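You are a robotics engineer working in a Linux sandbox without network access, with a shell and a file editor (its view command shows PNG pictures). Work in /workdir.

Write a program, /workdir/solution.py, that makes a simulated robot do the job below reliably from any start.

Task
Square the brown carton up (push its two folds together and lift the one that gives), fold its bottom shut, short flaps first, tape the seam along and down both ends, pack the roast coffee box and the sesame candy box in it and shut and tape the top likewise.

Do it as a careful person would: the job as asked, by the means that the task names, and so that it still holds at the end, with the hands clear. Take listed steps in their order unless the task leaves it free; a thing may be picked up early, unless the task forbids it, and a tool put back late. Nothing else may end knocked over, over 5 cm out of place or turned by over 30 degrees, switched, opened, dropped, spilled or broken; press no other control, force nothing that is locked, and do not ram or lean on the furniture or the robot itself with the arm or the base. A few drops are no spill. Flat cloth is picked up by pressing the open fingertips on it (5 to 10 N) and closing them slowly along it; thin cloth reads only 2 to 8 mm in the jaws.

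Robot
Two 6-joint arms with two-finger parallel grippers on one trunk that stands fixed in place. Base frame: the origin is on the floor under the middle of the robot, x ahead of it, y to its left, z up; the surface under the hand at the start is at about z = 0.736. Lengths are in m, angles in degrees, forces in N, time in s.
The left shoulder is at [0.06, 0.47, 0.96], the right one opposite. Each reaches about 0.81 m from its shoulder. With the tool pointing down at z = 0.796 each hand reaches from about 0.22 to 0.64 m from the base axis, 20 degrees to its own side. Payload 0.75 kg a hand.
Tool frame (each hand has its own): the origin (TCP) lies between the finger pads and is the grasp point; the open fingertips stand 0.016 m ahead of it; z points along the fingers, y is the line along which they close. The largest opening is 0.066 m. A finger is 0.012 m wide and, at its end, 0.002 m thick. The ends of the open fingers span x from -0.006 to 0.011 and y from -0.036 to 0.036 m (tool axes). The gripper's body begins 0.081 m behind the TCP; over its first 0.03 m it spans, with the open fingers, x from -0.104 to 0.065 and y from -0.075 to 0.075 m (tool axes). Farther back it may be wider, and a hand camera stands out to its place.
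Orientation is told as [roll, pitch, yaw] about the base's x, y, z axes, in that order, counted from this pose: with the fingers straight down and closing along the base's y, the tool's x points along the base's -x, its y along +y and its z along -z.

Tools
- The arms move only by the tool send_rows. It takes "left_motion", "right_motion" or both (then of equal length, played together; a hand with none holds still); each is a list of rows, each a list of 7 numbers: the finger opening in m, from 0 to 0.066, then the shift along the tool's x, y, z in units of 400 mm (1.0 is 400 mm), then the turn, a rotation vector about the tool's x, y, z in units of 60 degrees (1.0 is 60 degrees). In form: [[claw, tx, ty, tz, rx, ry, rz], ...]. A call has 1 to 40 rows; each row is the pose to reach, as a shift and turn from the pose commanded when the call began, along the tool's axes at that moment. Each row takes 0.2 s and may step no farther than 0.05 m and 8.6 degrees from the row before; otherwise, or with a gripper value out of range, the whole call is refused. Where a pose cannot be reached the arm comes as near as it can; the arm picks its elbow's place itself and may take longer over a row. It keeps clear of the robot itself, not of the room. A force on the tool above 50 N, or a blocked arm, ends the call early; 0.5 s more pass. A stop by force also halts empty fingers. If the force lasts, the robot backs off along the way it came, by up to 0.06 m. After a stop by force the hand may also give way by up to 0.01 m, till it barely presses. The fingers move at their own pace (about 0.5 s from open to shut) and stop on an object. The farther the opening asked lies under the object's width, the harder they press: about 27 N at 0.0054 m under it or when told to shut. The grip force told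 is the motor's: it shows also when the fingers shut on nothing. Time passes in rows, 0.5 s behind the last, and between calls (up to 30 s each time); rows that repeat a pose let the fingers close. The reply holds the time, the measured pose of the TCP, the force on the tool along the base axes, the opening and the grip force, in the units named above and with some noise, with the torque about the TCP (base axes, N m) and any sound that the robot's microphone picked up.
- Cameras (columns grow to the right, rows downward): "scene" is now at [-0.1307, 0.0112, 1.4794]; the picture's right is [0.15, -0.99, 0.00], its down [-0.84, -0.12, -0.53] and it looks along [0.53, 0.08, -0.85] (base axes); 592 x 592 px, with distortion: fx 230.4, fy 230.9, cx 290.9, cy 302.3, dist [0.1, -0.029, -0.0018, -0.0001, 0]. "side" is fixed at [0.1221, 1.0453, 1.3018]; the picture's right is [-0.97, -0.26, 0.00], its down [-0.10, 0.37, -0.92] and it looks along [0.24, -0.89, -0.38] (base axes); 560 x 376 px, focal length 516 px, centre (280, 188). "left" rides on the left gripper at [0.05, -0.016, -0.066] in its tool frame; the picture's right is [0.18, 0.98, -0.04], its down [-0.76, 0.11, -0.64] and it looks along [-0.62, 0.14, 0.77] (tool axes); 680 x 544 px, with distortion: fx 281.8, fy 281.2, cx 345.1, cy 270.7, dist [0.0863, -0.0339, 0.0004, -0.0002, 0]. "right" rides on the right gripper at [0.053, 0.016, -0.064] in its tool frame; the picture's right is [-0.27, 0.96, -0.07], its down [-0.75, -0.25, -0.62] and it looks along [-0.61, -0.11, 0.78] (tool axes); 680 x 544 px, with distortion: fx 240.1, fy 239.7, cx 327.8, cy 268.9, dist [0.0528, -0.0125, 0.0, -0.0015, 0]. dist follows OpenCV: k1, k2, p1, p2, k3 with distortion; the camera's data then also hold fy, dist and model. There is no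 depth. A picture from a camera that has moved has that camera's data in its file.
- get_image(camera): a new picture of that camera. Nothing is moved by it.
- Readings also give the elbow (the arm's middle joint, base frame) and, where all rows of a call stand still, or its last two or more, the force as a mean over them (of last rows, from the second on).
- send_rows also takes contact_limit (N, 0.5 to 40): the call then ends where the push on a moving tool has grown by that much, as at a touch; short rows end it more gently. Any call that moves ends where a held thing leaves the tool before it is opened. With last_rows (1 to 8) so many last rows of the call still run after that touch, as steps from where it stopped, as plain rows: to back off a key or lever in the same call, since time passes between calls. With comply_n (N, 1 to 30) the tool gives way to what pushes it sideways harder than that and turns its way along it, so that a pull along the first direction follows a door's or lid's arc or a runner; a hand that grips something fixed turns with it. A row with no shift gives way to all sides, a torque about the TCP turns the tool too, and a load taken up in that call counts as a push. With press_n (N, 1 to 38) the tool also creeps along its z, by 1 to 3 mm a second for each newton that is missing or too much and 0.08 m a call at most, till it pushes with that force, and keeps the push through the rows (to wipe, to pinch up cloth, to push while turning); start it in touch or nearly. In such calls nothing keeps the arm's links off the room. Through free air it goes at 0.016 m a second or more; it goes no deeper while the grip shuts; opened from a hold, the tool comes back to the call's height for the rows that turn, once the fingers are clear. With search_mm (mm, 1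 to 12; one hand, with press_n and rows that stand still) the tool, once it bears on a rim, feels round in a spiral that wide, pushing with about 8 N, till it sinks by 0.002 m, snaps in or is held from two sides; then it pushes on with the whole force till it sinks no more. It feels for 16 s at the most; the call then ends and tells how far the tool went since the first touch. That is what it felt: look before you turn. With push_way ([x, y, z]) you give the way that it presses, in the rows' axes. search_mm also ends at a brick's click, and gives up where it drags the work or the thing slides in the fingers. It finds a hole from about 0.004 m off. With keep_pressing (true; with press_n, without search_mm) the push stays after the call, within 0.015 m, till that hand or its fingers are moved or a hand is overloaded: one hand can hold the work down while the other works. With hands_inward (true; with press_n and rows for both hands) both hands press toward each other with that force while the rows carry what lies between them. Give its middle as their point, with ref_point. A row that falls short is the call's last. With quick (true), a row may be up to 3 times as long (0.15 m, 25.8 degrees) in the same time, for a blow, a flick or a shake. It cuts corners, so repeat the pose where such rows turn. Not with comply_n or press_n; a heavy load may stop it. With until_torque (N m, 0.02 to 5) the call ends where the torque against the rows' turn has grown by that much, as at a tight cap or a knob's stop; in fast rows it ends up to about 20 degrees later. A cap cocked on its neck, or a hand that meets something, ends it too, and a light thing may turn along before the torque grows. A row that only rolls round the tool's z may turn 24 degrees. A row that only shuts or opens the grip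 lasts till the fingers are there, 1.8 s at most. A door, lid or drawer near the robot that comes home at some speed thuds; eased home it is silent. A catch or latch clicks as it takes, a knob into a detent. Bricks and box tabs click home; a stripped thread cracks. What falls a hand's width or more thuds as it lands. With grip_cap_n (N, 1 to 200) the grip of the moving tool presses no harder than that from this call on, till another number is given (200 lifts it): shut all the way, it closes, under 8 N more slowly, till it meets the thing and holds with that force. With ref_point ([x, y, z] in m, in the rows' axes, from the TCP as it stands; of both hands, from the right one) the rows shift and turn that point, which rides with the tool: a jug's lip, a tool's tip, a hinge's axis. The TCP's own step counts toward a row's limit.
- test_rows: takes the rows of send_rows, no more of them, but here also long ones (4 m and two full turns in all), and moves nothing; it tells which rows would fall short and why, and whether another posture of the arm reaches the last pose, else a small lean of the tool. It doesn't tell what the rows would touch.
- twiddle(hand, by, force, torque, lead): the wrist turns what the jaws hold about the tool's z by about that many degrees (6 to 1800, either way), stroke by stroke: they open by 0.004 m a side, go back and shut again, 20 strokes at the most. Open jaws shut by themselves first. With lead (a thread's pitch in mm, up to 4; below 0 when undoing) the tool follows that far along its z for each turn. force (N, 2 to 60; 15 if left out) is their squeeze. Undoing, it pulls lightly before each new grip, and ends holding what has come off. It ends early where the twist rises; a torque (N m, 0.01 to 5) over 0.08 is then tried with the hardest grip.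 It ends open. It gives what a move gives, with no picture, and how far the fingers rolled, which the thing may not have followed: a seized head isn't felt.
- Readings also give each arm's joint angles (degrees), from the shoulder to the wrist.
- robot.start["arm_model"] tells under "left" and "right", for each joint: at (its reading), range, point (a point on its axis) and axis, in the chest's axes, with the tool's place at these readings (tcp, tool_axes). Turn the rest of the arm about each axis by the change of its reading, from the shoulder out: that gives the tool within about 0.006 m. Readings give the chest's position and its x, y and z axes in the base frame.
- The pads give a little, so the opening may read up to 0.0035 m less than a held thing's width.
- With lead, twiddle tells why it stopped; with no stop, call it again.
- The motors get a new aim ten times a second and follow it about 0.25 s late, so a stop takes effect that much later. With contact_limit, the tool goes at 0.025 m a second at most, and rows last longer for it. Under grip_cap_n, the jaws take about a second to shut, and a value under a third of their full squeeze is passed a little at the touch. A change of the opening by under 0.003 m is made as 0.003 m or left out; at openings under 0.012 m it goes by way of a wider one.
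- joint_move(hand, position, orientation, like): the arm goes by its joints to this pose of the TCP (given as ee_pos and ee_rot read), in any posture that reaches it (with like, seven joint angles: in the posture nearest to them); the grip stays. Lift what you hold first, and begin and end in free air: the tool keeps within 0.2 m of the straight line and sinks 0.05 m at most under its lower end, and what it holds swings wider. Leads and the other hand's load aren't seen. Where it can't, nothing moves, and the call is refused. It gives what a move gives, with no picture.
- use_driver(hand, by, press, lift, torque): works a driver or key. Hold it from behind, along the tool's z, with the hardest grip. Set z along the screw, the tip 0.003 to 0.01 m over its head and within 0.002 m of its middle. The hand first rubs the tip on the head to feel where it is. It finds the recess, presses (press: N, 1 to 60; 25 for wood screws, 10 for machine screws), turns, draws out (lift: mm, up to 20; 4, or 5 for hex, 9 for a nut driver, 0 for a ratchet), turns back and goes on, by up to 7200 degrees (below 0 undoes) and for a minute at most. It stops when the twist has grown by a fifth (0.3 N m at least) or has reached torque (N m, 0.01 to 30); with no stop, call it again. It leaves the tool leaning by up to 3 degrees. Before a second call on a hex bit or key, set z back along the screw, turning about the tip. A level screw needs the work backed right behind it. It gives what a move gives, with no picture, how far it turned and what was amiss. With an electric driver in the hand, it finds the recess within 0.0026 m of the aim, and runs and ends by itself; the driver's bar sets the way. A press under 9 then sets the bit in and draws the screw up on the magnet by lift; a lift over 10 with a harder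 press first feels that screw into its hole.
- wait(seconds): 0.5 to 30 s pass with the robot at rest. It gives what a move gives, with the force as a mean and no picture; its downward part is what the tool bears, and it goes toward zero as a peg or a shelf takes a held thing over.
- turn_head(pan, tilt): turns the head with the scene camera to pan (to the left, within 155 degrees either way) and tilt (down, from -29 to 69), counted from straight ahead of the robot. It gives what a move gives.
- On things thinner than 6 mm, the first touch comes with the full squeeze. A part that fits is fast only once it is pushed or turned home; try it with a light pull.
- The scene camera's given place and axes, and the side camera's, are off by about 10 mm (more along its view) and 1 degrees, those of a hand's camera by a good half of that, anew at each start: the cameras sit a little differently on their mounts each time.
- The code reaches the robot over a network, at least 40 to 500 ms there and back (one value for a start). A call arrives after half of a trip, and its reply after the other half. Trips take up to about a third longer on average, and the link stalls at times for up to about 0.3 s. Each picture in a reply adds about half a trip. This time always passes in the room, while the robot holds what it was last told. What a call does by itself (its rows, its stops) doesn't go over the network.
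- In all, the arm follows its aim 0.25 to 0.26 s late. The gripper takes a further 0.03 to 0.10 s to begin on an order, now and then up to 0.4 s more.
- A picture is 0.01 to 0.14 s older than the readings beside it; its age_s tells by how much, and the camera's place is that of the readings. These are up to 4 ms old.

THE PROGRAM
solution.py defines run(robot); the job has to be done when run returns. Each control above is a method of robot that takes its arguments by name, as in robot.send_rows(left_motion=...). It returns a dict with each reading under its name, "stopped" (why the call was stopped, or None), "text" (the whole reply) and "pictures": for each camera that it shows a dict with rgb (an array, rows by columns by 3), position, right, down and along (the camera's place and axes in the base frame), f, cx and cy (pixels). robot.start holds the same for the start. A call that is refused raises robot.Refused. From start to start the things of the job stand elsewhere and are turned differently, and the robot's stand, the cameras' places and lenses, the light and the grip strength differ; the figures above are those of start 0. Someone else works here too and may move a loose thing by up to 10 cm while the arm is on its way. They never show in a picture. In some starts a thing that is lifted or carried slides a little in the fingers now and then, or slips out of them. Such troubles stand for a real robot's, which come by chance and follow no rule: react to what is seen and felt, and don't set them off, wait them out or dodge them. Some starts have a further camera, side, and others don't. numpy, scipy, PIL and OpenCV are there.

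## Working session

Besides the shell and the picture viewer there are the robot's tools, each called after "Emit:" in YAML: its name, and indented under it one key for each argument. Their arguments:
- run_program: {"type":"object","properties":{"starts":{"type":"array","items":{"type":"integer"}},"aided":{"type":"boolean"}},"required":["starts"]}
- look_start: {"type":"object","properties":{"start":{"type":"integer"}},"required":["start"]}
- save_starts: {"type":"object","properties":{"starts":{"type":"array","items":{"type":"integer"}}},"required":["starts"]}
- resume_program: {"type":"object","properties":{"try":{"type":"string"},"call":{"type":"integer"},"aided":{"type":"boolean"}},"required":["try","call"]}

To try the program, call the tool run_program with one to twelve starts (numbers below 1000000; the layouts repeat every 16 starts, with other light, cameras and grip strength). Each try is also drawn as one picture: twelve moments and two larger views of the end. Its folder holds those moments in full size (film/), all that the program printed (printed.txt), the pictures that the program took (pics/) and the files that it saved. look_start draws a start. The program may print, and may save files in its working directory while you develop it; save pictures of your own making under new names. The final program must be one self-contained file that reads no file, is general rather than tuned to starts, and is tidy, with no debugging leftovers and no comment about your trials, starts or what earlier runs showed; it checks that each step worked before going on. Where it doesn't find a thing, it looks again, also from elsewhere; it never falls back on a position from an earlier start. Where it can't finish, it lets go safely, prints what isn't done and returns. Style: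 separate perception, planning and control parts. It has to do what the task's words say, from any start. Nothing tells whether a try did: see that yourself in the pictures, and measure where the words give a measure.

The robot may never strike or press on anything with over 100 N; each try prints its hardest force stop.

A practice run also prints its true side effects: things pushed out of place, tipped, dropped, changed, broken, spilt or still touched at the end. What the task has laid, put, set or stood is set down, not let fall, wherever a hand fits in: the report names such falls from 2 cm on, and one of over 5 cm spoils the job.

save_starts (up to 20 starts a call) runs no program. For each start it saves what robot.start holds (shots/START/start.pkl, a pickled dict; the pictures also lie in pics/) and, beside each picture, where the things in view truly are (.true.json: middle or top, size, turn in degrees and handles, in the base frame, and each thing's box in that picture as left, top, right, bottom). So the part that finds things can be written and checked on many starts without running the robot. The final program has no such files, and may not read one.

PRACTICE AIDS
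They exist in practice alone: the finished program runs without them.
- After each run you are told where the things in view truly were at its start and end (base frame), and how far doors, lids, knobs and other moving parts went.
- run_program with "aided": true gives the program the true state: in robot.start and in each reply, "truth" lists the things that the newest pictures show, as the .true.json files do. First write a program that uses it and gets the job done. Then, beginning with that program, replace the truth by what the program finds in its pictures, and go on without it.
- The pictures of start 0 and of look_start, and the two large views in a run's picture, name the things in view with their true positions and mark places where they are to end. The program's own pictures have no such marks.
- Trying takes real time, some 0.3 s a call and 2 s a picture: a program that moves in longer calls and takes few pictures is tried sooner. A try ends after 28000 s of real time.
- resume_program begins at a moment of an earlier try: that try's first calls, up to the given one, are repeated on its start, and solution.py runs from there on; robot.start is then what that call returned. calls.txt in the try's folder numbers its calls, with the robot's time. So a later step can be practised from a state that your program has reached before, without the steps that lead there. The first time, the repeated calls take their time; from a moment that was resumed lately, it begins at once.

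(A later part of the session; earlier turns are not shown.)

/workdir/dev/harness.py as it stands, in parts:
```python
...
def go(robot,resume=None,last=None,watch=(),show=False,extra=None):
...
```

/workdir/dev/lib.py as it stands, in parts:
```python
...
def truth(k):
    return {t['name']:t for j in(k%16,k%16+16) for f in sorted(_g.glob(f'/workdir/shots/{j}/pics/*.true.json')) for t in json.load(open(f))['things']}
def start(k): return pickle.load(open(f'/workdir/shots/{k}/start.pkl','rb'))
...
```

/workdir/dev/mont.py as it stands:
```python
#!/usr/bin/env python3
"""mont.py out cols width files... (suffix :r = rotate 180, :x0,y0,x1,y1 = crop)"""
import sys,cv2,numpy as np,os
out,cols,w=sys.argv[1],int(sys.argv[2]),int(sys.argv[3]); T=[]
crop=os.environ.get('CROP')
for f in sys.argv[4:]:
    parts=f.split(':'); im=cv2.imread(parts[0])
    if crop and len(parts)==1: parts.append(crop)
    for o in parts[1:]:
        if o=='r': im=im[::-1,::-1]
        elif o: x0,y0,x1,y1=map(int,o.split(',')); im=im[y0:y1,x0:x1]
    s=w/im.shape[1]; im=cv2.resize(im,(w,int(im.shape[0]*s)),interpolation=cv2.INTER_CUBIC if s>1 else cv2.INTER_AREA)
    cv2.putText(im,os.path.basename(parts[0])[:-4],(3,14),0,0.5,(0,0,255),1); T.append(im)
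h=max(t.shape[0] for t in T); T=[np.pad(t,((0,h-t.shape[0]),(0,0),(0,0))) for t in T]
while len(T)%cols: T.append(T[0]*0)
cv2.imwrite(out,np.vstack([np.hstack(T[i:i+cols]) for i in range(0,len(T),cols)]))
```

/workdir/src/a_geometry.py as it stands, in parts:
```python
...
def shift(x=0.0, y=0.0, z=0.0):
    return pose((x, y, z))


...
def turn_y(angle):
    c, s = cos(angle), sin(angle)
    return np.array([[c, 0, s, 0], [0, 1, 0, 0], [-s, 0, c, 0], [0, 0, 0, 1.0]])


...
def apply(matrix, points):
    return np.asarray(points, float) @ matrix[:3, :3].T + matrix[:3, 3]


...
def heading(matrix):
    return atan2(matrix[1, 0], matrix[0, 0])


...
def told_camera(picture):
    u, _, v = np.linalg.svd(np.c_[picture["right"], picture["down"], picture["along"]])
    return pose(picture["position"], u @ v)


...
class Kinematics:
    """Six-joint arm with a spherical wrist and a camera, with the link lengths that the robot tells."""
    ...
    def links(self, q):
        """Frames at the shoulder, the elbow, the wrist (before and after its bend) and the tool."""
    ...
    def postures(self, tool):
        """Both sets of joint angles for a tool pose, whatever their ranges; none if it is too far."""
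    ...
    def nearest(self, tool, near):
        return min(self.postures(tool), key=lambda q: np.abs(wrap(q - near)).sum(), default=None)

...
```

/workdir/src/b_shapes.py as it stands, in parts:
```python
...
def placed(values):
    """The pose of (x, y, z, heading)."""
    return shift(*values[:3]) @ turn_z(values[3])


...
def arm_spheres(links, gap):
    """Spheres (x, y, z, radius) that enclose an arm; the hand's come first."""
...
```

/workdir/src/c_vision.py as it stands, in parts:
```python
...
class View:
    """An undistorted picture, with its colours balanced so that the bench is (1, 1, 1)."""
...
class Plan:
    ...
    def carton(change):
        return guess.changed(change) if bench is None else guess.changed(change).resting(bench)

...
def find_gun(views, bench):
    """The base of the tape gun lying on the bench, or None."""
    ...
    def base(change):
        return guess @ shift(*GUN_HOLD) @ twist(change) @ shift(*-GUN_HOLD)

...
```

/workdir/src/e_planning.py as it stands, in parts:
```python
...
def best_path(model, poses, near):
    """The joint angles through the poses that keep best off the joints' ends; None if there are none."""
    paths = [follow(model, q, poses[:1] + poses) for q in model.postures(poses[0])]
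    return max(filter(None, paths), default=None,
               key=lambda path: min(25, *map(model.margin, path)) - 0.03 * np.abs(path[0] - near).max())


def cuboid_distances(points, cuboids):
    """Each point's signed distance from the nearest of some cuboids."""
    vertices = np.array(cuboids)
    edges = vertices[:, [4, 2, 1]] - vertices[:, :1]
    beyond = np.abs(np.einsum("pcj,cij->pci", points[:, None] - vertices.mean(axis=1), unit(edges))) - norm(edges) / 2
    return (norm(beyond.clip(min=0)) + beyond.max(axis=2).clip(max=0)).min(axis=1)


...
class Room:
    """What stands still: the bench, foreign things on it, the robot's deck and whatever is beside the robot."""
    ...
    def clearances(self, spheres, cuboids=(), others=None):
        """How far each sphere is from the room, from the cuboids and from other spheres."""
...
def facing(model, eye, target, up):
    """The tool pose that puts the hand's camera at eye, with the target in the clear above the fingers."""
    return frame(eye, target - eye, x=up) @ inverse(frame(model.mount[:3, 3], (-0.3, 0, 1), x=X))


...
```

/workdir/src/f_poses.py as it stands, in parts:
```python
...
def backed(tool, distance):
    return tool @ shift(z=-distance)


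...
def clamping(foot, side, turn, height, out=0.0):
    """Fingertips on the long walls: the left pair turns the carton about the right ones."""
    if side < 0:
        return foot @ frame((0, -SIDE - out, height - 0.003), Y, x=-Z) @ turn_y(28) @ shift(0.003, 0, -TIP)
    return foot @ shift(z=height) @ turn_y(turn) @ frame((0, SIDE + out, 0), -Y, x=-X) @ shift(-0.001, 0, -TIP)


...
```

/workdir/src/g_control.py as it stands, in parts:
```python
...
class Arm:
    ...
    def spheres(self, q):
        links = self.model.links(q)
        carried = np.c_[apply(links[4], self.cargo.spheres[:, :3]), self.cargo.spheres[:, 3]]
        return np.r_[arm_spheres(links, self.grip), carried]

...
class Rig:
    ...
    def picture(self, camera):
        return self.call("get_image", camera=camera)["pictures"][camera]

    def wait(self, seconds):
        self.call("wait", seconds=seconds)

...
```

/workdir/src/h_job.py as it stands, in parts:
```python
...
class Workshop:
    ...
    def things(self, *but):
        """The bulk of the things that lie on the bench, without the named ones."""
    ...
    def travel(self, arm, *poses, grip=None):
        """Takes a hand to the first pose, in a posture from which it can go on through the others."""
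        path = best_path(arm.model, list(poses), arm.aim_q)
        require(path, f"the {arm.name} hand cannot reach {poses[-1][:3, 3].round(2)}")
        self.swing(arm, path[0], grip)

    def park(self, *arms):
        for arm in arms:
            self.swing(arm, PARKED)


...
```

```bash
cd /workdir && cat > solution.py <<'EOF'
import sys; sys.path.insert(0,'/workdir/dev')
from harness import *
def extra(J):
    rim=J.carton.rim; R=J.rig
    for n,(arm,eye,tg) in enumerate(((J.left,(-0.22,0.1,0.14),(-0.11,0,-0.03)),(J.right,(0.23,-0.17,0.1),(0.11,0,-0.03)))):
        e=apply(rim,eye)
        T=None
        for up in (-X-0.3*Z,-Z,Z,-Y,Y):
            T=facing(arm.model,e,apply(rim,tg),up)
            p=best_path(arm.model,[T],PARKED)
            if p and J.room.clearances(arm.spheres(p[0]),J.things()).min()>0.01: break
        else: print('no view'); continue
        J.travel(arm,T,grip=OPEN); R.wait(0.5); cv2.imwrite(f'end{n}.png',R.picture(arm.name)['rgb'][:,:,::-1]); J.park(arm)
    cv2.imwrite('end2.png',R.picture('scene')['rgb'][:,:,::-1])
def run(robot): go(robot,resume='069_start1/park',last='park',extra=extra)
EOF
```

```text
(no output)
```

Emit:
resume_program:
  try: "069_start1"
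  call: 642
  aided: true

```text
start 1: the program ran to its end; ended at 935 s after 9 calls; force stops 0; side effects: none; picture: runs/070_start1/film.png
truly, at the start (base frame, m): brown carton middle [0.355, -0.009, 0.745], turned -109.0 degrees; roast coffee box middle [0.574, 0.076, 0.774], turned 138.0 degrees; brown carton inside top [0.313, 0.005, 0.821], turned -109.0 degrees; sesame candy box middle [0.395, 0.201, 0.764], turned 95.0 degrees; brown carton back wall middle [0.307, -0.152, 0.754], turned to 178.0 degrees (shut 90.0, open 0.0); brown carton back top flap middle [0.392, -0.18, 0.754], turned to 0.0 degrees (shut 90.0, open 0.0); brown carton back bottom flap middle [0.223, -0.123, 0.754], turned to 0.0 degrees (shut 90.0, open 0.0); brown carton front top flap middle [0.439, -0.038, 0.745], turned to 0.0 degrees (shut 90.0, open 0.0); brown carton left wall middle [0.366, 0.024, 0.751], turned to 2.0 degrees (shut 90.0, open 0.0); brown carton front bottom flap middle [0.271, 0.019, 0.745], turned to 0.0 degrees (shut 90.0, open 0.0); brown carton left top flap middle [0.447, -0.003, 0.751], turned to 0.0 degrees (shut 90.0, open 0.0); brown carton left bottom flap middle [0.286, 0.051, 0.751], turned to 0.0 degrees (shut 90.0, open 0.0); red tape gun middle [0.488, -0.407, 0.772], turned 14.0 degrees
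truly, at the end (base frame, m): brown carton middle [0.359, -0.138, 0.795], turned 155.0 degrees; roast coffee box middle [0.333, -0.037, 0.781], turned 72.0 degrees; red tape gun middle [0.493, -0.403, 0.772], turned 13.0 degrees
truly, parts that move: brown carton back wall turns from 90 (shut) to 0 (open) degrees: 178 at the start, 92.5 to 178 on the way, 92.6 at the end; brown carton back top flap turns from 90 (shut) to 0 (open) degrees: 0 at the start, -25.7 to 90.5 on the way, 90.3 at the end; brown carton back bottom flap turns from 90 (shut) to 0 (open) degrees: 0 at the start, 0 to 90.3 on the way, 90 at the end; brown carton front top flap turns from 90 (shut) to 0 (open) degrees: 0 at the start, -82.7 to 90.3 on the way, 90.3 at the end; brown carton left wall turns from 90 (shut) to 0 (open) degrees: 2 at the start, 2 to 87.5 on the way, 87.4 at the end; brown carton front bottom flap turns from 90 (shut) to 0 (open) degrees: 0 at the start, 0 to 90.3 on the way, 90 at the end; brown carton left top flap turns from 90 (shut) to 0 (open) degrees: 0 at the start, -0.6 to 101.6 on the way, 90 at the end; brown carton left bottom flap turns from 90 (shut) to 0 (open) degrees: 0 at the start, 0 to 90 on the way, 89.7 at the end
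resumed dq [np.float64(0.0), np.float64(0.0)]
```

```bash
cd /workdir && python3 dev/mont.py /tmp/m.png 3 500 runs/070_start1/end0.png:140,30,540,400 runs/070_start1/end1.png:140,30,540,400 runs/070_start1/end2.png:260,230,380,340
```

```text
(no output)
```

View /tmp/m.png

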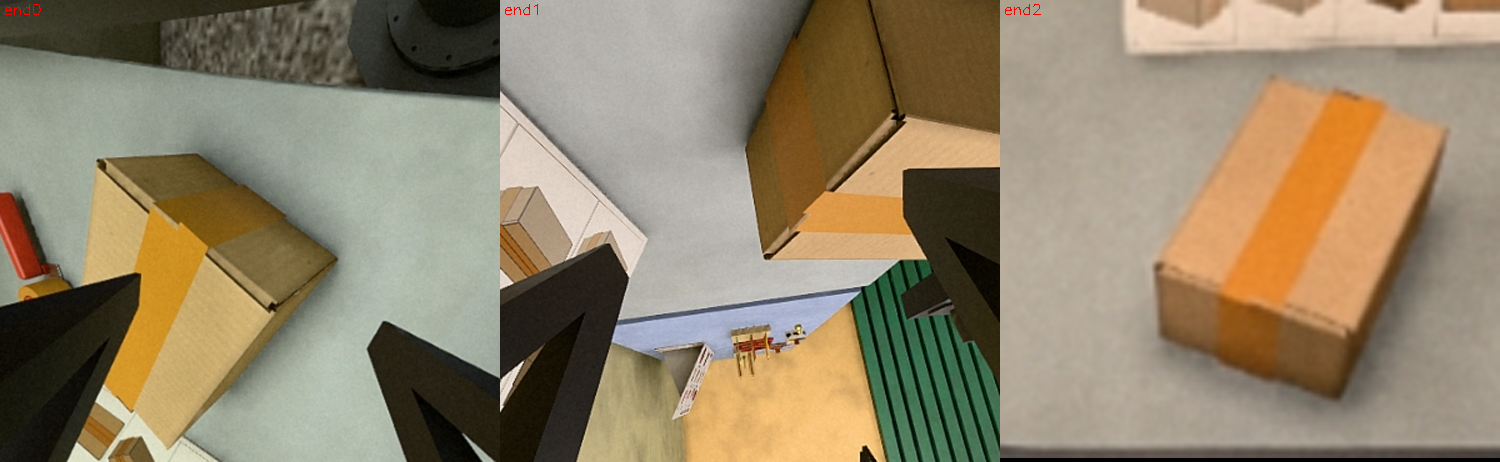

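```bash
cd /workdir && ls -la --time-style=full-iso runs/069_start1/{tape.pkl,park.pkl} | cut -c30-
cat src/c_vision.py
```

```text
49 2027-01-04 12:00:21.358224669 +0000 runs/069_start1/park.pkl
62 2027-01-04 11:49:13.017407685 +0000 runs/069_start1/tape.pkl


# ----------------------------------------------------------------------------
# Perception: pictures, and fitting shapes to the warm-coloured things in them
# ----------------------------------------------------------------------------

def sample(image, pixels, outside=0.0):
    return map_coordinates(image, [pixels[..., 1], pixels[..., 0]], order=1, cval=outside, output=np.float32)


class View:
    """An undistorted picture, with its colours balanced so that the bench is (1, 1, 1)."""

    def __init__(self, picture, camera, white=None):
        self.camera = camera
        self.focal = np.array([picture["f"], picture.get("fy", picture["f"])])
        self.centre = np.array([picture["cx"], picture["cy"]])
        lens = np.eye(3)
        lens[:2] = np.c_[np.diag(self.focal), self.centre]
        raw = cv2.undistort(np.asarray(picture["rgb"], np.float32), lens, np.array(picture.get("dist", np.zeros(5)), float))
        self.white = self.bench_colour(raw, white)
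        self.rgb = raw / self.white.astype(np.float32)
        self.tint = self.rgb[..., 0] - self.rgb[..., 2]
        red, green, blue = cv2.split(cv2.GaussianBlur(self.rgb, (0, 0), 0.8) + 0.02)
        self.warmth = np.log(red / blue)
        self.hue = (red - green) / np.maximum(red - blue, 0.02)
        self.warm = (red - blue > 0.19) & (self.warmth > 0.22)
        self.hidden = ((red < 0.38) & ~self.warm).astype(np.uint8)

    def bench_colour(self, raw, white):
        """The bench is the least warm of the large bright areas; a known cast helps to pick it out."""
        x, y = np.mgrid[0.3:0.7:0.01, -0.55:0.4:0.01]
        pixels = self.project(np.c_[x.ravel(), y.ravel(), np.full(x.size, BENCH_HEIGHT)])
        colours = np.stack([sample(raw[..., c], pixels) for c in range(3)], axis=1)
        colours = colours[colours.min(axis=1) > 30]
        if white is not None:
            colours = colours[np.ptp(np.log(colours / white), axis=1) < 0.12]
        if len(colours) < 20:
            return np.full(3, 170.0) if white is None else white
        colours = colours[colours.sum(axis=1) > 0.65 * np.percentile(colours.sum(axis=1), 85)]
        warmth = colours[:, 0] / colours[:, 2]
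        return np.median(colours[warmth <= 1.12 * np.percentile(warmth, 15)], axis=0)

    def project(self, points, camera=None):
        local = apply(inverse(self.camera if camera is None else camera), points)
        return local[..., :2] / np.maximum(local[..., 2:], 0.01) * self.focal + self.centre

    def hull(self, solid):
        return cv2.convexHull(np.round(self.project(solid).clip(-3000, 3000) * 8).astype(np.int32))

    def silhouette(self, solids, grow=0):
        mask = np.zeros(self.tint.shape, np.uint8)
        for solid in solids:
            if apply(inverse(self.camera), solid)[:, 2].min() > 0.01:
                cv2.fillConvexPoly(mask, self.hull(solid), 1, shift=3)
        return cv2.dilate(mask, np.ones((2 * grow + 1,) * 2, np.uint8)) if grow else mask

    def hide(self, spheres):
        """Marks where the robot's arms and its deck may stand in front of things."""
        behind_deck = self.camera[0, 3] < DECK_EDGE
        mask = self.silhouette([cuboid((0.1, -0.6, DECK_TOP), (DECK_EDGE + 0.012, 0.6, DECK_TOP))] * int(behind_deck))
        local = apply(inverse(self.camera), spheres[:, :3])
        for centre, point, radius in zip(self.project(spheres[:, :3]), local, spheres[:, 3]):
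            if point[2] > 0.15:
                cv2.circle(mask, (int(centre[0]), int(centre[1])), int(radius * self.focal[0] / point[2] + 1), 1, -1)
        self.hidden |= mask & ~self.warm

    def without(self, solids):
        """This view with other things taken for mere obstacles to it."""
        other, mask = copy(self), self.silhouette(solids, 1)
        other.hidden, other.warm = self.hidden | mask, self.warm & (mask == 0)
        return other

    def votes(self, wanted=None):
        """+1 where a thing may be, -1 where it cannot, 0 where the view is blocked."""
        wanted = self.warm if wanted is None else wanted
        return np.where(wanted, 1.0, self.hidden - 1.0).astype(np.float32)

    def cover(self, votes, solids):
        """The votes that a shape collects, and its area."""
        mask = self.silhouette(solids)
        x, y, w, h = cv2.boundingRect(mask)
        mask = mask[y:y + h, x:x + w]
        return float((votes[y:y + h, x:x + w] * mask).sum()), max(int(mask.sum()), 1)

    def outline(self, solids):
        """Points on the silhouette, as (vertex, vertex, share between them), and their outward normals."""
        first, second, share, normals, count = [], [], [], [], 0
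        corners = [self.project(solid) for solid in solids]
        spacing = np.clip(np.ptp(np.vstack(corners), axis=0).max() / 45, 2, 8)
        for pixels in corners:
            ring = cv2.convexHull(pixels.astype(np.float32), returnPoints=False)[:, 0]
            for i, j in zip(ring, np.roll(ring, -1)):
                edge = pixels[j] - pixels[i]
                n = int(min(norm(edge), 1500) / spacing + 0.4)
                first += [count + i] * n
                second += [count + j] * n
                share += [(k + 0.5) / n for k in range(n)]
                normals += [unit((edge[1], -edge[0]))] * n
            count += len(pixels)
        marks, normals = np.c_[first, second, share], np.reshape(normals, (-1, 2))
        outside = self.project(marked_points(solids, marks)) + 2.5 * normals
        free = sample(self.silhouette(solids), outside, outside=1.0) < 0.1
        return marks[free], normals[free]

    def edges(self, solids, reach):
        """Looks across the silhouette for the step from warm to grey; also tells how much of it is in view."""
        marks, normals = self.outline(solids)
        pixels = self.project(marked_points(solids, marks))
        steps = np.arange(-reach - 2, reach + 2.1, 0.5)
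        line = pixels[:, None] + steps[:, None] * normals[:, None]
        sideways = (normals[:, ::-1] * (1, -1))[:, None]
        profile = sum(sample(self.tint, line + side * sideways) for side in (-1, 0, 1)) / 3
        fall = -gaussian_filter1d(profile, 1.6, axis=1, order=1, mode="nearest")
        best = np.argmax(fall * (np.abs(steps) <= reach) * np.exp(-0.7 * (steps / reach) ** 2), axis=1)
        rows = np.arange(len(best))
        before, peak, after = (fall[rows, np.clip(best + k, 0, len(steps) - 1)] for k in (-1, 0, 1))
        offset = steps[best] + 0.25 * ((after - before) / np.maximum(2 * peak - before - after, 1e-6)).clip(-2, 2)
        found = pixels + offset[:, None] * normals
        in_view = sample(self.hidden, pixels + 2.5 * normals, outside=1.0) < 0.3
        good = (peak > 0.014) & (np.abs(offset) < reach)
        for out in (2.0, 3.5):
            good &= sample(self.hidden, found + out * normals, outside=1.0) < 0.3
        return Edges(marks[good], normals[good], found[good], int((in_view | good).sum()))


def marked_points(solids, marks):
    vertices = np.vstack(solids)
    share = marks[:, 2:]
    return vertices[marks[:, 0].astype(int)] * (1 - share) + vertices[marks[:, 1].astype(int)] * share


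@dataclass
class Edges:
    marks: np.ndarray
    normals: np.ndarray
    pixels: np.ndarray
    in_view: int

    def misfit(self, view, solids, camera=None):
        return ((view.project(marked_points(solids, self.marks), camera) - self.pixels) * self.normals).sum(axis=1)


@dataclass
class Fit:
    values: np.ndarray
    support: float
    points: int

    @property
    def good(self):
        return self.support > 0.5 and self.points >= 12


def soften(misfit, scale):
    """Residuals whose squares grow only slowly for outliers."""
    return np.sign(misfit) * np.sqrt(np.log1p((misfit / scale) ** 2))


def settle(view, shape, guess, steps, votes=None):
    """Coarse search for the values with which a shape covers most of the wanted colour."""
    votes = view.votes() if votes is None else votes
    values, steps = np.array(guess, float), np.array(steps, float)
    best = view.cover(votes, shape(values))[0]
    random = np.random.default_rng(0)
    for scale in (1, 0.5, 0.25, 0.12):
        moves = np.r_[np.diag(steps)[steps > 0], 0.7 * steps * random.normal(size=(4, len(steps)))] * scale
        for _ in range(4):
            before = best
            for move in np.r_[moves, -moves]:
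                score = view.cover(votes, shape(values + move))[0]
                if score > best:
                    best, values = score, values + move
            if best == before:
                break
    return values


def fit(views, shape, guess, spread, reach=6.0):
    """Fits a shape's silhouette to the edges in the first view, then in all; values with no spread stay fixed."""
    guess, spread = np.array(guess, float), np.array(spread, float)
    basis = np.diag(spread)[spread > 0]
    state = np.zeros(len(basis))
    rounds = [[reach], [0.7 * reach], [3.0], [2.0]]
    if len(views) > 1:
        rounds += [[2.0] + [span] * (len(views) - 1) for span in (12.0, 7.0, 4.0, 3.0)]
    for spans in rounds:
        edges = [view.edges(shape(guess + state @ basis), span) for view, span in zip(views, spans)]

        def misfits(state):
            solids = shape(guess + state @ basis)
            return np.concatenate([edge.misfit(view, solids) / span for view, edge, span in zip(views, edges, spans)])

        state = least_squares(lambda s: np.r_[soften(misfits(s), 1 / 3), s], state, max_nfev=12).x
    near = int((np.abs(misfits(state)) < 0.65).sum())
    return Fit(guess + state @ basis, near / max(sum(edge.in_view for edge in edges), 1), near)


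class Plan:
    """A view of the bench from straight above."""

    CELL = 0.005
    GRID = np.mgrid[0.1:0.9:CELL, -0.85:0.7:CELL]

    def __init__(self, view, height):
        self.pixels = view.project(np.dstack([*self.GRID, np.full(self.GRID[0].shape, height)]))

    def of(self, image):
        return sample(image.astype(np.float32), self.pixels)

    @classmethod
    def at(cls, image, points):
        cells = (np.asarray(points)[..., :2] - cls.GRID[:, 0, 0]) / cls.CELL
        return sample(image, np.atleast_2d(cells[..., ::-1]))

    def match(self, layers, headings):
        """The (x, y, heading) at which templates, given as functions of local x and y, score best."""
        dx, dy = np.mgrid[-50:51, -50:51] * self.CELL
        images = [(self.of(image), template) for image, template in layers]
        best = (-np.inf, None)
        for angle in headings:
            x, y = dx * cos(angle) + dy * sin(angle), dy * cos(angle) - dx * sin(angle)
            score = sum(cv2.filter2D(image, -1, template(x, y).astype(np.float32), borderType=cv2.BORDER_CONSTANT)
                        for image, template in images)
            score[self.GRID[0] > 0.74] = -np.inf
            cell = np.unravel_index(np.argmax(score), score.shape)
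            if score[cell] > best[0]:
                best = (score[cell], (self.GRID[0][cell], self.GRID[1][cell], angle))
        return best[1]


def framed_rectangle(length, width, rim):
    """A template that wants its inside filled and its rim empty."""
    def template(x, y):
        out = np.maximum(np.abs(x) - length / 2, np.abs(y) - width / 2)
        return np.where(out < 0, 1.0, np.where(out < rim, -0.5, 0.0))
    return template


def card_pixels(view):
    return view.warm & (view.warmth < 1.15) & (view.hue > 0.3) & (view.hue < 0.7)


def slot_darkness(view, base):
    """How clearly the slots between short and long flaps show where this reading puts them."""
    x, y = np.meshgrid(WIDTH - LENGTH / 2 + np.arange(-0.016, 0.0161, 0.001), np.r_[-0.115:-0.06:0.004, 0.06:0.115:0.004])
    pixels = view.project(apply(base, np.dstack([x, y, flat_top(x)])))
    red = sample(view.rgb[..., 0], pixels)
    rows = (sample(view.warm.astype(np.uint8), pixels)[:, [0, -1]] > 0.5).all(axis=1)
    return (np.median(red, axis=1) - red.min(axis=1))[rows].mean() if rows.sum() > 5 else 0.0


def find_flat_carton(views, bench, height_spread=0.0):
    """The base of the flat carton, or None; the first view has to show the whole bench."""
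    scene, template = views[0], framed_rectangle(LENGTH + WIDTH, 2 * HALF_TUBE, 0.03)
    x, y, angle = Plan(scene, bench + 0.01).match([(scene.votes(card_pixels(scene)), template)], range(-180, 0, 4))
    readings = [fit(views, lambda values: flat_shape(placed(values)), (x - WIDTH / 2 * cos(a), y - WIDTH / 2 * sin(a), bench, a),
                    (0.02, 0.02, height_spread, 5)) for a in (angle, angle + 180)]
    best = max(readings, key=lambda reading: slot_darkness(scene, placed(reading.values)))
    return placed(best.values) if best.good else None


def find_carton(views, guess, spread, bench=None):
    """The opened carton near a guess, or None; with the bench's height given, it rests on it."""
    def carton(change):
        return guess.changed(change) if bench is None else guess.changed(change).resting(bench)

    def shape(change):
        return carton(change).shape()

    spread = np.array(spread, float)
    start = np.zeros(len(spread))
    results = [fit(views, shape, start, spread)]
    if results[0].support < 0.75:
        results.append(fit(views, shape, settle(views[0], shape, start, spread), spread))
    best = max(results, key=lambda result: result.support)
    return carton(best.values) if best.good else None


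def find_gun(views, bench):
    """The base of the tape gun lying on the bench, or None."""
    scene = views[0]
    vivid = scene.warm & (scene.warmth > 1.1)
    red, orange = vivid & (scene.hue > 0.68), vivid & (scene.hue < 0.62)

    def radius(x, y):
        return np.hypot(x - ROLL[0], y - ROLL[1])

    def handle(x, y):
        return (np.abs(x + 0.088) < 0.065) & (np.abs(y + 0.0175) < 0.012)

    def shape(values):
        return gun_shape(placed(values))

    layers = [(scene.votes(red), lambda x, y: (radius(x, y) < 0.033) | handle(x, y)),
              (scene.votes(orange), lambda x, y: np.abs(radius(x, y) - 0.048) < 0.007)]
    x, y, angle = Plan(scene, bench + 0.05).match(layers, range(-180, 180, 8))
    result = fit(views, shape, settle(scene, shape, (x, y, bench, angle), (0.01, 0.01, 0, 5)), (0.02, 0.02, 0, 5), 4)
    return placed(result.values) if result.good else None


def find_held_gun(views, guess):
    """The base of the gun in the hand, where it may have slid and swung between the fingers, or None."""
    def base(change):
        return guess @ shift(*GUN_HOLD) @ twist(change) @ shift(*-GUN_HOLD)

    def shape(change):
        return gun_shape(base(change))

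    start = settle(views[0], shape, np.zeros(6), (0.004, 0, 0, 0, 5, 0))
    result = fit(views, shape, start, (0.006, 0.002, 0.004, 1, 6, 1.5), 4)
    return base(result.values) if result.good else None


def taped_share(view, points):
    """The share of these points, as far as they show the carton, at which it bears tape."""
    pixels = view.project(points)
    warmth = sample(view.warmth, pixels)[sample(view.warm.astype(np.uint8), pixels) > 0.9]
    return (warmth > 1.0).mean() if len(warmth) else 0.0


def box_colour(view, name):
    """How strongly each pixel shows the box's own colour: yellow for the candy, red for the coffee."""
    excess = view.tint * (2 * view.hue - 1)
    return np.clip((-excess if "candy" in name else excess) / 0.2, 0, 1) * (view.warm & (view.warmth > 0.5))


def find_box(views, bench, name):
    """A box lying on the bench on one of its long faces, or None."""
    scene, size = views[0], np.array(BOX_SIZES[name])
    template = framed_rectangle(size[0] + 0.02, size[1] + 0.03, 0.04)
    x, y, angle = Plan(scene, bench + size[2] / 2).match([(box_colour(scene, name) - 0.1, template)], range(0, 180, 15))
    results = []
    for order, odds in (([0, 1, 2], 1.0), ([0, 2, 1], 0.8)):
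        guess = Box(name, placed((x, y, bench, angle)), size[order])

        def shape(change):
            return guess.changed(change).shape()

        start = settle(scene, shape, np.zeros(10), (0.01, 0.01, 0, 0, 0, 15, 0, 0, 0, 0))
        result = fit(views, shape, start, (0.02, 0.02, 0, 0, 0, 10, 0.05, 0.001, 0.0005, 0.0005), 4)
        results.append((result.support * odds, guess.changed(result.values) if result.good else None))
    return max(results, key=lambda result: result[0])[1]


def disc(radius):
    cells = 2 * int(radius / Plan.CELL) + 1
    return cv2.getStructuringElement(cv2.MORPH_ELLIPSE, (cells, cells))


def distance_from(mask):
    return cv2.distanceTransform((~mask).astype(np.uint8), cv2.DIST_L2, 5) * Plan.CELL


def survey_bench(view, bench, things):
    """Two plans: how far each place is inside the bench's edge, and how far from things foreign to the job."""
    plan = Plan(view, bench)
    shade = np.log(cv2.GaussianBlur(view.rgb, (0, 0), 1.2) + 0.02)
    contrast = cv2.morphologyEx(shade, cv2.MORPH_GRADIENT, np.ones((3, 3), np.uint8)).max(axis=2)
    plain = (np.ptp(shade, axis=2) < 0.14) & (shade[..., 1] > -0.55) & (contrast < 0.06) & (view.hidden == 0)
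    bare = plan.of(plain) > 0.5
    known = cv2.dilate(plan.of(view.silhouette(things)), disc(0.025)) > 0.5
    areas = cv2.connectedComponents(cv2.morphologyEx((bare | known).astype(np.uint8), cv2.MORPH_OPEN, disc(0.03)))[1]
    free = areas == np.argmax(np.bincount(areas[known & (areas > 0)], minlength=1))
    top = np.zeros(free.shape, np.uint8)
    cv2.fillConvexPoly(top, cv2.convexHull(cv2.findNonZero((free & ~known).astype(np.uint8))), 1)
    foreign = cv2.morphologyEx(top & ~free & (plan.of(view.hidden) < 0.5), cv2.MORPH_OPEN, disc(0.02)) > 0
    return distance_from(top == 0), distance_from(foreign) - distance_from(~foreign)
```

```bash
cd /workdir && cat src/b_shapes.py
```

```text
# ----------------------------------------------------------------------------
# Shapes: a thing is a list of convex solids, each given by its vertices
# ----------------------------------------------------------------------------

LENGTH, WIDTH, CARD = 0.22, 0.15, 0.004
LONG_HINGE, SHORT_HINGE, FLAP = 0.0505, 0.0465, 0.077
HALF_TUBE = LONG_HINGE + FLAP
HALF_SHUT = LONG_HINGE + CARD / 2
END = LENGTH / 2 + CARD
SIDE = WIDTH / 2 + CARD

BOX_SIZES = {"sesame candy box": (0.111, 0.050, 0.040), "roast coffee box": (0.121, 0.052, 0.060)}

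ROLLER, ROLLER_RADIUS = np.array([0.1405, -0.0515, 0.0315]), 0.0122
ROLL, ROLL_RADIUS = np.array([0.0355, 0.009, 0.0315]), 0.054
TAPE_WIDTH = 0.048
GUN_HOLD, GUN_MIDDLE, GUN_WEIGHT = np.array([-0.044, -0.017, 0.022]), np.array([0.005, 0, 0.027]), 4.1

DECK_EDGE, DECK_TOP = 0.18, 0.833
BENCH_HEIGHT = 0.74


def cuboid(low, high):
    return np.array([(x, y, z) for x in (low[0], high[0]) for y in (low[1], high[1]) for z in (low[2], high[2])])


def cylinder(middle, radius, height, sides=24):
    angles = np.arange(sides) * 360 / sides
    ring = np.c_[radius * cos(angles), radius * sin(angles), np.zeros(sides)] + middle
    return np.r_[ring - Z * height / 2, ring + Z * height / 2]


def placed(values):
    """The pose of (x, y, z, heading)."""
    return shift(*values[:3]) @ turn_z(values[3])


def nudged(matrix, change):
    """A pose shifted, and turned about its own origin, along the room's axes."""
    return pose(matrix[:3, 3] + change[:3], twist(change)[:3, :3] @ matrix[:3, :3])


@dataclass
class Carton:
    """The opened carton round its middle. Flap angles go near, far, right, left and count inward."""

    middle: np.ndarray
    corner: float = 90.0
    upper: tuple = (0, 0, 0, 0)
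    lower: float = 0.0

    @classmethod
    def lying(cls, base, corner):
        """On a long wall; base is on the bench under that wall's centre."""
        return cls(base @ shift(WIDTH / 2 * cos(corner), 0, CARD + WIDTH / 2 * sin(corner)) @ turn_x(90), corner)

    @property
    def rim(self):
        return self.middle @ shift(z=LONG_HINGE)

    def end_wall(self, end):
        return self.middle @ shift(end * LENGTH / 2) @ turn_z(self.corner - 90) @ shift(end * CARD / 2)

    def shape(self):
        across = WIDTH / 2 * np.array([cos(self.corner), sin(self.corner), 0])
        walls = ((-LENGTH / 2 * X, self.corner - 90, WIDTH / 2, SHORT_HINGE), (LENGTH / 2 * X, self.corner + 90, WIDTH / 2, SHORT_HINGE),
                 (-across, 90, LENGTH / 2, LONG_HINGE), (across, -90, LENGTH / 2, LONG_HINGE))
        solids = []
        for (centre, inward, half, hinge), upper in zip(walls, self.upper):
            wall = self.middle @ shift(*centre) @ turn_z(inward) @ shift(-CARD / 2)
            solids.append(apply(wall, cuboid((-CARD / 2, -half, -hinge), (CARD / 2, half, hinge))))
            for way, angle in ((1, upper), (-1, self.lower)):
                flap = cuboid((-CARD / 2, 0.002 - half, 0), (CARD / 2, half - 0.002, way * FLAP))
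                solids.append(apply(wall @ shift(z=way * hinge) @ turn_y(way * angle), flap))
        return solids

    def changed(self, change):
        """Shifted (three values), turned (three), sheared (one) and with its upper flaps bent (four)."""
        return Carton(nudged(self.middle, change), self.corner + change[6], tuple(self.upper + change[7:]), self.lower)

    def resting(self, height):
        return replace(self, middle=shift(z=height - np.vstack(self.shape())[:, 2].min()) @ self.middle)


@dataclass
class Box:
    name: str
    base: np.ndarray
    size: np.ndarray

    def shape(self):
        return [apply(self.base, cuboid(self.size * (-0.5, -0.5, 0), self.size * (0.5, 0.5, 1)))]

    def changed(self, change):
        """Shifted (three values), turned (three), scaled (one) and stretched (three)."""
        return Box(self.name, nudged(self.base, change), self.size * (1 + change[6]) + change[7:])


def flat_top(along):
    """Height of the flat carton's upper face."""
    return 2 * CARD + np.minimum(along + LENGTH / 2, WIDTH) * sin(2)


def flat_shape(base):
    """The upper face of the flat carton, and the long flaps that show from under its short ones."""
    left, crease, right = -LENGTH / 2 - 0.0006, WIDTH - LENGTH / 2, WIDTH + LENGTH / 2 + 0.0006
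    plates = ((left, crease, LONG_HINGE), (crease, right, LONG_HINGE),
              (left + 0.0036, crease, SHORT_HINGE + FLAP), (crease, right - 0.0036, HALF_TUBE - 0.0003))
    upper = [[(x, y, flat_top(x)) for x in (a, b) for y in (-half, half)] for a, b, half in plates]
    lower = [(x, y, CARD) for x in (left + 0.004, crease) for y in (0.001 - HALF_TUBE, HALF_TUBE - 0.001)]
    return [apply(base, plate) for plate in upper + [lower]]


def flat_bulk(base):
    return [apply(base, cuboid((-LENGTH / 2, -HALF_TUBE, 0), (LENGTH / 2 + WIDTH, HALF_TUBE, 0.014)))]


def gun_shape(base):
    """The coloured parts of the tape gun, which lies on its side: handle, roll, roller and the tape between them."""
    handle = np.vstack([cuboid((-0.154, -0.0277, 0.012) + bevel, (-0.023, -0.0063, 0.0466) - bevel)
                        for bevel in 0.0035 * (1 - np.eye(3))])
    roll, roller = cylinder(ROLL, ROLL_RADIUS, TAPE_WIDTH), cylinder(ROLLER, ROLLER_RADIUS, TAPE_WIDTH, 12)
    return [apply(base, part) for part in (handle, roll, roller, np.r_[roller[[7, 19]], roll[[1, 25]]])]


def gun_bulk(base):
    return [apply(base, cuboid((-0.155, -0.03, 0), (-0.015, -0.005, 0.046))),
            apply(base, cuboid((-0.017, -0.05, 0), (0.095, 0.066, 0.058))),
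            apply(base, cuboid((0.07, -0.066, 0), (0.155, 0.02, 0.058)))]


def arm_spheres(links, gap):
    """Spheres (x, y, z, radius) that enclose an arm; the hand's come first."""
    shoulder, elbow, wrist, _, tool = links
    hand = [(0.002, side * (gap / 2 + out), z, radius) for side in (-1, 1)
            for out, z, radius in ((0.001, 0.010, 0.007), (0.005, -0.005, 0.013), (0.011, -0.025, 0.022), (0.016, -0.05, 0.029))]
    hand += [(0, y, -0.085, 0.03) for y in (-0.055, -0.02, 0.02, 0.055)]
    hand += [(0.055, 0, -0.078, 0.03), (-0.084, 0, -0.113, 0.038), (-0.01, 0, -0.125, 0.038), (0, 0, -0.165, 0.04)]
    hand = np.array(hand)
    spheres = [np.c_[apply(tool, hand[:, :3]), hand[:, 3]]]
    for start, end in ((wrist, elbow), (elbow, shoulder)):
        spheres.append(np.c_[np.linspace(start[:3, 3], end[:3, 3], 7, endpoint=False), np.full(7, 0.048)])
    return np.vstack(spheres)
```

```bash
cd /workdir/dev && python3 - <<'EOF'
from lib import *
for k in range(16):
    t=truth(k); g=t['red tape gun']; zt=t['roast coffee box']['foot_top_z'][0]; base=placed((*g['centre'][:2],zt,g['yaw']))
    m=Kinematics('right',start(k)); out=[]
    for grip in (GUN_GRIP,shift(*GUN_HOLD) @ turn_y(-9) @ shift(*-GUN_HOLD) @ GUN_GRIP):
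      for back in (0,0.03):
        q=m.nearest(backed(base@grip,back),PARKED); S=arm_spheres(m.links(q),0.05)[:-7]; out.append(round(1e3*(cuboid_distances(S[:,:3],[Room.DECK])-S[:,3]).min()))
    l=t.get('carton leaflet')
    print(k,np.round(g['centre'][:2],3),g['yaw'],round(zt,3),'handle end x',apply(base,(-0.154,-0.017,0))[0].round(3),out,l and (np.round(l['centre'][:2],2),l['yaw']))
EOF
```

```text
0 [ 0.417 -0.532] -29.0 0.736 handle end x 0.274 [32, 14, 26, 9] (array([ 0.73, -0.26]), -95.0)
1 [ 0.488 -0.407] 14.0 0.743 handle end x 0.343 [97, 78, 84, 72] (array([ 0.76, -0.11]), -88.0)
2 [ 0.512 -0.475] 14.0 0.732 handle end x 0.367 [121, 102, 102, 89] NoneTraceback (most recent call last):
  File "<stdin>", line 3, in <module>
KeyError: 'red tape gun'
```

```bash
cd /workdir/dev && python3 - <<'EOF'
from lib import *
for k in range(16):
    t={**truth(k+16),**truth(k)}; zt=t['roast coffee box']['foot_top_z'][0]
    if 'red tape gun' in t: g=t['red tape gun']; base=placed((*g['centre'][:2],zt,g['yaw']))
    else: p=start(k)['pictures']['scene']; base=find_gun([View(p,told_camera(p))],zt)
    m=Kinematics('right',start(k)); out=[]
    for grip in (GUN_GRIP,shift(*GUN_HOLD) @ turn_y(-9) @ shift(*-GUN_HOLD) @ GUN_GRIP):
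      for back in (0,0.03):
        q=m.nearest(backed(base@grip,back),PARKED); S=arm_spheres(m.links(q),0.05)[:-7] if q is not None else None; out.append(S is not None and round(1e3*(cuboid_distances(S[:,:3],[Room.DECK])-S[:,3]).min()))
    l=t.get('carton leaflet')
    print(k,base[:2,3].round(3),round(heading(base)),round(zt,3),'handle end x',apply(base,(-0.154,-0.017,0))[0].round(3),out,l and (np.round(l['centre'][:2],2),l['yaw']))
EOF
```

```text
0 [ 0.417 -0.532] -29 0.736 handle end x 0.274 [32, 14, 26, 9] (array([ 0.73, -0.26]), -95.0)
1 [ 0.488 -0.407] 14 0.743 handle end x 0.343 [97, 78, 84, 72] (array([ 0.76, -0.11]), -88.0)
2 [ 0.512 -0.475] 14 0.732 handle end x 0.367 [121, 102, 102, 89] None
3 [ 0.562 -0.399] -26 0.734 handle end x 0.416 [173, 155, 153, 139] None
4 [ 0.46  -0.447] -39 0.743 handle end x 0.33 [90, 74, 80, 70] (array([ 0.78, -0.33]), -100.0)
5 [ 0.414 -0.434] -5 0.746 handle end x 0.259 [13, -7, 11, -13] None
6 [ 0.518 -0.534] -2 0.731 handle end x 0.364 [117, 97, 98, 84] None
7 [ 0.482 -0.599] -38 0.742 handle end x 0.35 [110, 94, 98, 90] (array([ 0.81, -0.32]), -95.0)
8 [ 0.355 -0.547] 5 0.731 handle end x 0.203 [-43, -63, -45, -69] (array([ 0.7 , -0.28]), -92.0)
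9 [ 0.459 -0.496] 57 0.738 handle end x 0.388 [158, 151, 148, 144] None
10 [ 0.554 -0.469] -25 0.745 handle end x 0.407 [164, 146, 148, 135] (array([ 0.66, -0.03]), -97.0)
11 [ 0.512 -0.513] -25 0.732 handle end x 0.365 [122, 104, 104, 91] None
12 [ 0.46 -0.61] -34 0.745 handle end x 0.323 [82, 65, 73, 60] None
13 [ 0.445 -0.438] 41 0.75 handle end x 0.34 [101, 86, 93, 81] (array([ 0.73, -0.18]), -90.0)
14 [ 0.432 -0.59 ] -2 0.736 handle end x 0.278 [31, 11, 25, 6] (array([ 0.78, -0.17]), -89.0)
15 [ 0.509 -0.432] 60 0.745 handle end x 0.447 [212, 205, 195, 193] (array([ 0.77, -0.03]), -80.0)
```

```bash
cd /workdir/dev && sed -n 140,226p ../src/a_geometry.py; python3 - <<'EOF'
from lib import *
m=Kinematics('left',start(3)); r=Kinematics('right',start(3))
stages = ((0, 0.092),(0, 0.115), (20, 0.15), (45, 0.162), (90, 0.155), (135, 0.162), (160, 0.15), (180, 0.11),(180,.086))
for x,y,h in ((.385,-.06,-25),(.41,-.06,-25),(.41,-.06,-30),(.385,-.06,-30),(.385,-.06,-20),(.41,-.06,-20),(.41,-0.06,-15)):
    foot=placed((x,y,.734,h)); print(x,y,h)
    for mod,side in((m,1),(r,-1)):
      for st in ((0,.12,.035),(0,.092),(180,.086),(180,.15,.04)):
        print('   ',side,st,[np.round(q).astype(int).tolist() for q in mod.postures(clamping(foot,side,*st))])
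EOF
```

```text
    """Six-joint arm with a spherical wrist and a camera, with the link lengths that the robot tells."""

    FLANGE = pose(axes=[[0, 0, 1], [0, 1, 0], [-1, 0, 0]])

    def __init__(self, hand, start):
        model = start["arm_model"][hand]
        points = np.array(model["point"])
        self.sign = np.sign(model["axis"][0][2])
        self.shoulder = points[1] + np.round(start["chest position"], 3)
        self.limits = np.delete(np.array(model["range"]), 2, axis=0)
        upper = points[3] - points[1]
        self.upper = norm(upper)
        self.crank = atan2(upper @ np.cross(model["axis"][1], Z), upper[2]) - model["at"][1]
        self.fore = norm(points[5] - points[3])
        self.hand = norm(model["tcp"] - points[5])
        self.mount = inverse(read_pose(start[hand + "_ee_pos"], start[hand + "_ee_rot"])) @ told_camera(start["pictures"][hand])
        self.trunk, self.offsets = np.eye(4), np.zeros(6)

    def corrected(self, trunk, offsets, mount_error):
        other = copy(self)
        other.trunk, other.offsets, other.mount = trunk, offsets, self.mount @ twist(mount_error)
        return other

    def links(self, q):
        """Frames at the shoulder, the elbow, the wrist (before and after its bend) and the tool."""
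        q = q + self.offsets
        shoulder = self.trunk @ pose(self.shoulder) @ turn_z(self.sign * q[0]) @ turn_y(q[1] + self.crank - 90)
        elbow = shoulder @ shift(self.upper) @ turn_y(q[2] - self.crank)
        wrist = elbow @ shift(self.fore) @ turn_x(self.sign * q[3])
        bent = wrist @ turn_y(q[4])
        return shoulder, elbow, wrist, bent, bent @ shift(self.hand) @ turn_x(self.sign * q[5]) @ self.FLANGE

    def tool(self, q):
        return self.links(q)[4]

    def camera(self, q):
        return self.tool(q) @ self.mount

    def margin(self, q):
        """How far the joints are from the ends of their ranges."""
        return min((q - self.limits[:, 0]).min(), (self.limits[:, 1] - q).min())

    def postures(self, tool):
        """Both sets of joint angles for a tool pose, whatever their ranges; none if it is too far."""
        tool = inverse(self.trunk) @ tool
        wrist = tool[:3, 3] - tool[:3, 2] * self.hand - self.shoulder
        span = norm(wrist)
        if span > self.upper + self.fore - 0.002:
            return []
        waist = atan2(wrist[1], wrist[0])
        lift = acos((self.upper ** 2 + span ** 2 - self.fore ** 2) / (2 * self.upper * span))
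        knee = acos((self.upper ** 2 + self.fore ** 2 - span ** 2) / (2 * self.upper * self.fore))
        shoulder = 90 - atan2(wrist[2], norm(wrist[:2])) - lift - self.crank
        elbow = 180 - knee + self.crank
        m = (turn_z(waist) @ turn_y(shoulder + elbow - 90)).T @ tool @ self.FLANGE.T
        roll, bend, spin = atan2(m[1, 0], -m[2, 0]), acos(m[0, 0]), atan2(m[0, 1], m[0, 2])
        return [wrap(np.array([self.sign * waist, shoulder, elbow, self.sign * (roll + flip),
                               bend * cos(flip), self.sign * (spin + flip)]) - self.offsets) for flip in (0, 180)]

    def nearest(self, tool, near):
        return min(self.postures(tool), key=lambda q: np.abs(wrap(q - near)).sum(), default=None)

    def solve(self, tool, near):
        """The joint angles for a tool pose that follow on from given ones, or None."""
        q = self.nearest(tool, near)
        return q if q is not None and self.margin(q) > 1 and np.abs(q - near).max() < 180 else None

    def joint_axes(self, links):
        shoulder, elbow, wrist, bent, _ = links
        axes = np.array([self.sign * Z, shoulder[:3, 1], shoulder[:3, 1],
                         self.sign * elbow[:3, 0], wrist[:3, 1], self.sign * bent[:3, 0]])
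        return axes, np.array([link[:3, 3] for link in (shoulder, shoulder, elbow, wrist, wrist, wrist)])

    def jacobian(self, q):
        links = self.links(q)
        axes, origins = self.joint_axes(links)
        return np.c_[np.cross(axes, links[4][:3, 3] - origins), axes].T

    def weight_torques(self, q):
        links = self.links(q)
        axes, origins = self.joint_axes(links)
        torques = np.zeros(6)
        for joints, mass, middle in ((2, 0.79, apply(links[0], (0.227, 0, 0))),
                                     (3, 0.73, apply(links[1], (0.187, 0, 0))),
                                     (5, 0.72, apply(links[4], (-0.008, 0, -0.1)))):
            lever = np.cross(middle - origins[:joints], -9.81 * mass * Z)
            torques[:joints] += (lever * axes[:joints]).sum(axis=1)
0.385 -0.06 -25
    1 (0, 0.12, 0.035) [[26, 62, 69, 91, 89, -41], [26, 62, 69, -89, -89, 139]]
    1 (0, 0.092) [[30, 66, 66, 94, 86, -42], [30, 66, 66, -86, -86, 138]]
    1 (180, 0.086) [[30, 67, 66, 94, 86, 137], [30, 67, 66, -86, -86, -43]]
    1 (180, 0.15, 0.04) [[26, 57, 72, 91, 89, 141], [26, 57, 72, -89, -89, -39]]
    -1 (0, 0.12, 0.035) [[34, 16, 145, 141, 46, -166], [34, 16, 145, -39, -46, 14]]
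    -1 (0, 0.092) [[38, 25, 138, 147, 47, -169], [38, 25, 138, -33, -47, 11]]
    -1 (180, 0.086) [[38, 26, 138, 147, 48, -170], [38, 26, 138, -33, -48, 10]]
    -1 (180, 0.15, 0.04) [[34, 8, 146, 135, 41, -160], [34, 8, 146, -45, -41, 20]]
0.41 -0.06 -25
    1 (0, 0.12, 0.035) [[25, 66, 60, 90, 90, -36], [25, 66, 60, -90, -90, 144]]
    1 (0, 0.092) [[29, 70, 56, 92, 87, -37], [29, 70, 56, -88, -87, 143]]
    1 (180, 0.086) [[29, 71, 56, 92, 87, 143], [29, 71, 56, -88, -87, -37]]
    1 (180, 0.15, 0.04) [[25, 61, 63, 90, 90, 146], [25, 61, 63, -90, -90, -34]]
    -1 (0, 0.12, 0.035) [[31, 17, 141, 136, 45, -163], [31, 17, 141, -44, -45, 17]]
    -1 (0, 0.092) [[35, 26, 134, 142, 45, -166], [35, 26, 134, -38, -45, 14]]
    -1 (180, 0.086) [[35, 27, 134, 142, 46, -167], [35, 27, 134, -38, -46, 13]]
    -1 (180, 0.15, 0.04) [[30, 10, 142, 130, 41, -156], [30, 10, 142, -50, -41, 24]]
0.41 -0.06 -30
    1 (0, 0.12, 0.035) [[25, 73, 44, 88, 94, -27], [25, 73, 44, -92, -94, 153]]
    1 (0, 0.092) [[29, 77, 42, 89, 91, -29], [29, 77, 42, -91, -91, 151]]
    1 (180, 0.086) [[29, 77, 42, 89, 91, 151], [29, 77, 42, -91, -91, -29]]
    1 (180, 0.15, 0.04) [[25, 68, 48, 88, 95, 154], [25, 68, 48, -92, -95, -26]]
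    -1 (0, 0.12, 0.035) [[36, 16, 144, 149, 44, -169], [36, 16, 144, -31, -44, 11]]
    -1 (0, 0.092) [[39, 25, 136, 154, 45, -171], [39, 25, 136, -26, -45, 9]]
    -1 (180, 0.086) [[39, 27, 136, 154, 46, -172], [39, 27, 136, -26, -46, 8]]
    -1 (180, 0.15, 0.04) [[36, 9, 144, 145, 38, -163], [36, 9, 144, -35, -38, 17]]
0.385 -0.06 -30
    1 (0, 0.12, 0.035) [[27, 67, 57, 88, 93, -34], [27, 67, 57, -92, -93, 146]]
    1 (0, 0.092) [[30, 71, 54, 90, 90, -35], [30, 71, 54, -90, -90, 145]]
    1 (180, 0.086) [[30, 72, 55, 90, 90, 144], [30, 72, 55, -90, -90, -36]]
    1 (180, 0.15, 0.04) [[26, 63, 60, 88, 93, 147], [26, 63, 60, -92, -93, -33]]
    -1 (0, 0.12, 0.035) [[40, 15, 148, 155, 45, -172], [40, 15, 148, -25, -45, 8]]
    -1 (0, 0.092) [[43, 24, 140, 159, 47, -174], [43, 24, 140, -21, -47, 6]]
    -1 (180, 0.086) [[43, 25, 140, 159, 48, -174], [43, 25, 140, -21, -48, 6]]
    -1 (180, 0.15, 0.04) [[40, 6, 148, 151, 39, -166], [40, 6, 148, -29, -39, 14]]
0.385 -0.06 -20
    1 (0, 0.12, 0.035) [[27, 57, 79, 95, 85, -47], [27, 57, 79, -85, -85, 133]]
    1 (0, 0.092) [[31, 62, 75, 98, 83, -48], [31, 62, 75, -82, -83, 132]]
    1 (180, 0.086) [[31, 63, 75, 98, 83, 131], [31, 63, 75, -82, -83, -49]]
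    1 (180, 0.15, 0.04) [[26, 53, 82, 94, 86, 135], [26, 53, 82, -86, -86, -45]]
    -1 (0, 0.12, 0.035) [[29, 17, 142, 128, 47, -161], [29, 17, 142, -52, -47, 19]]
    -1 (0, 0.092) [[34, 25, 136, 135, 48, -165], [34, 25, 136, -45, -48, 15]]
    -1 (180, 0.086) [[34, 27, 136, 136, 48, -166], [34, 27, 136, -44, -48, 14]]
    -1 (180, 0.15, 0.04) [[28, 10, 143, 122, 44, -154], [28, 10, 143, -58, -44, 26]]
0.41 -0.06 -20
    1 (0, 0.12, 0.035) [[25, 61, 71, 94, 86, -42], [25, 61, 71, -86, -86, 138]]
    1 (0, 0.092) [[29, 66, 67, 96, 83, -43], [29, 66, 67, -84, -83, 137]]
    1 (180, 0.086) [[29, 66, 67, 96, 83, 136], [29, 66, 67, -84, -83, -44]]
    1 (180, 0.15, 0.04) [[25, 56, 74, 93, 86, 140], [25, 56, 74, -87, -86, -40]]
    -1 (0, 0.12, 0.035) [[27, 19, 137, 123, 47, -158], [27, 19, 137, -57, -47, 22]]
    -1 (0, 0.092) [[31, 27, 131, 130, 46, -161], [31, 27, 131, -50, -46, 19]]
    -1 (180, 0.086) [[31, 28, 131, 131, 47, -162], [31, 28, 131, -49, -47, 18]]
    -1 (180, 0.15, 0.04) [[26, 12, 138, 117, 44, -150], [26, 12, 138, -63, -44, 30]]
0.41 -0.06 -15
    1 (0, 0.12, 0.035) [[26, 57, 81, 98, 83, -48], [26, 57, 81, -82, -83, 132]]
    1 (0, 0.092) [[30, 62, 76, 101, 80, -49], [30, 62, 76, -79, -80, 131]]
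    1 (180, 0.086) [[30, 62, 76, 101, 80, 130], [30, 62, 76, -79, -80, -50]]
    1 (180, 0.15, 0.04) [[25, 52, 84, 97, 83, 134], [25, 52, 84, -83, -83, -46]]
    -1 (0, 0.12, 0.035) [[23, 21, 133, 112, 49, -153], [23, 21, 133, -68, -49, 27]]
    -1 (0, 0.092) [[28, 28, 128, 119, 48, -156], [28, 28, 128, -61, -48, 24]]
    -1 (180, 0.086) [[28, 29, 127, 120, 48, -157], [28, 29, 127, -60, -48, 23]]
    -1 (180, 0.15, 0.04) [[22, 15, 134, 106, 47, -145], [22, 15, 134, -74, -47, 35]]
```

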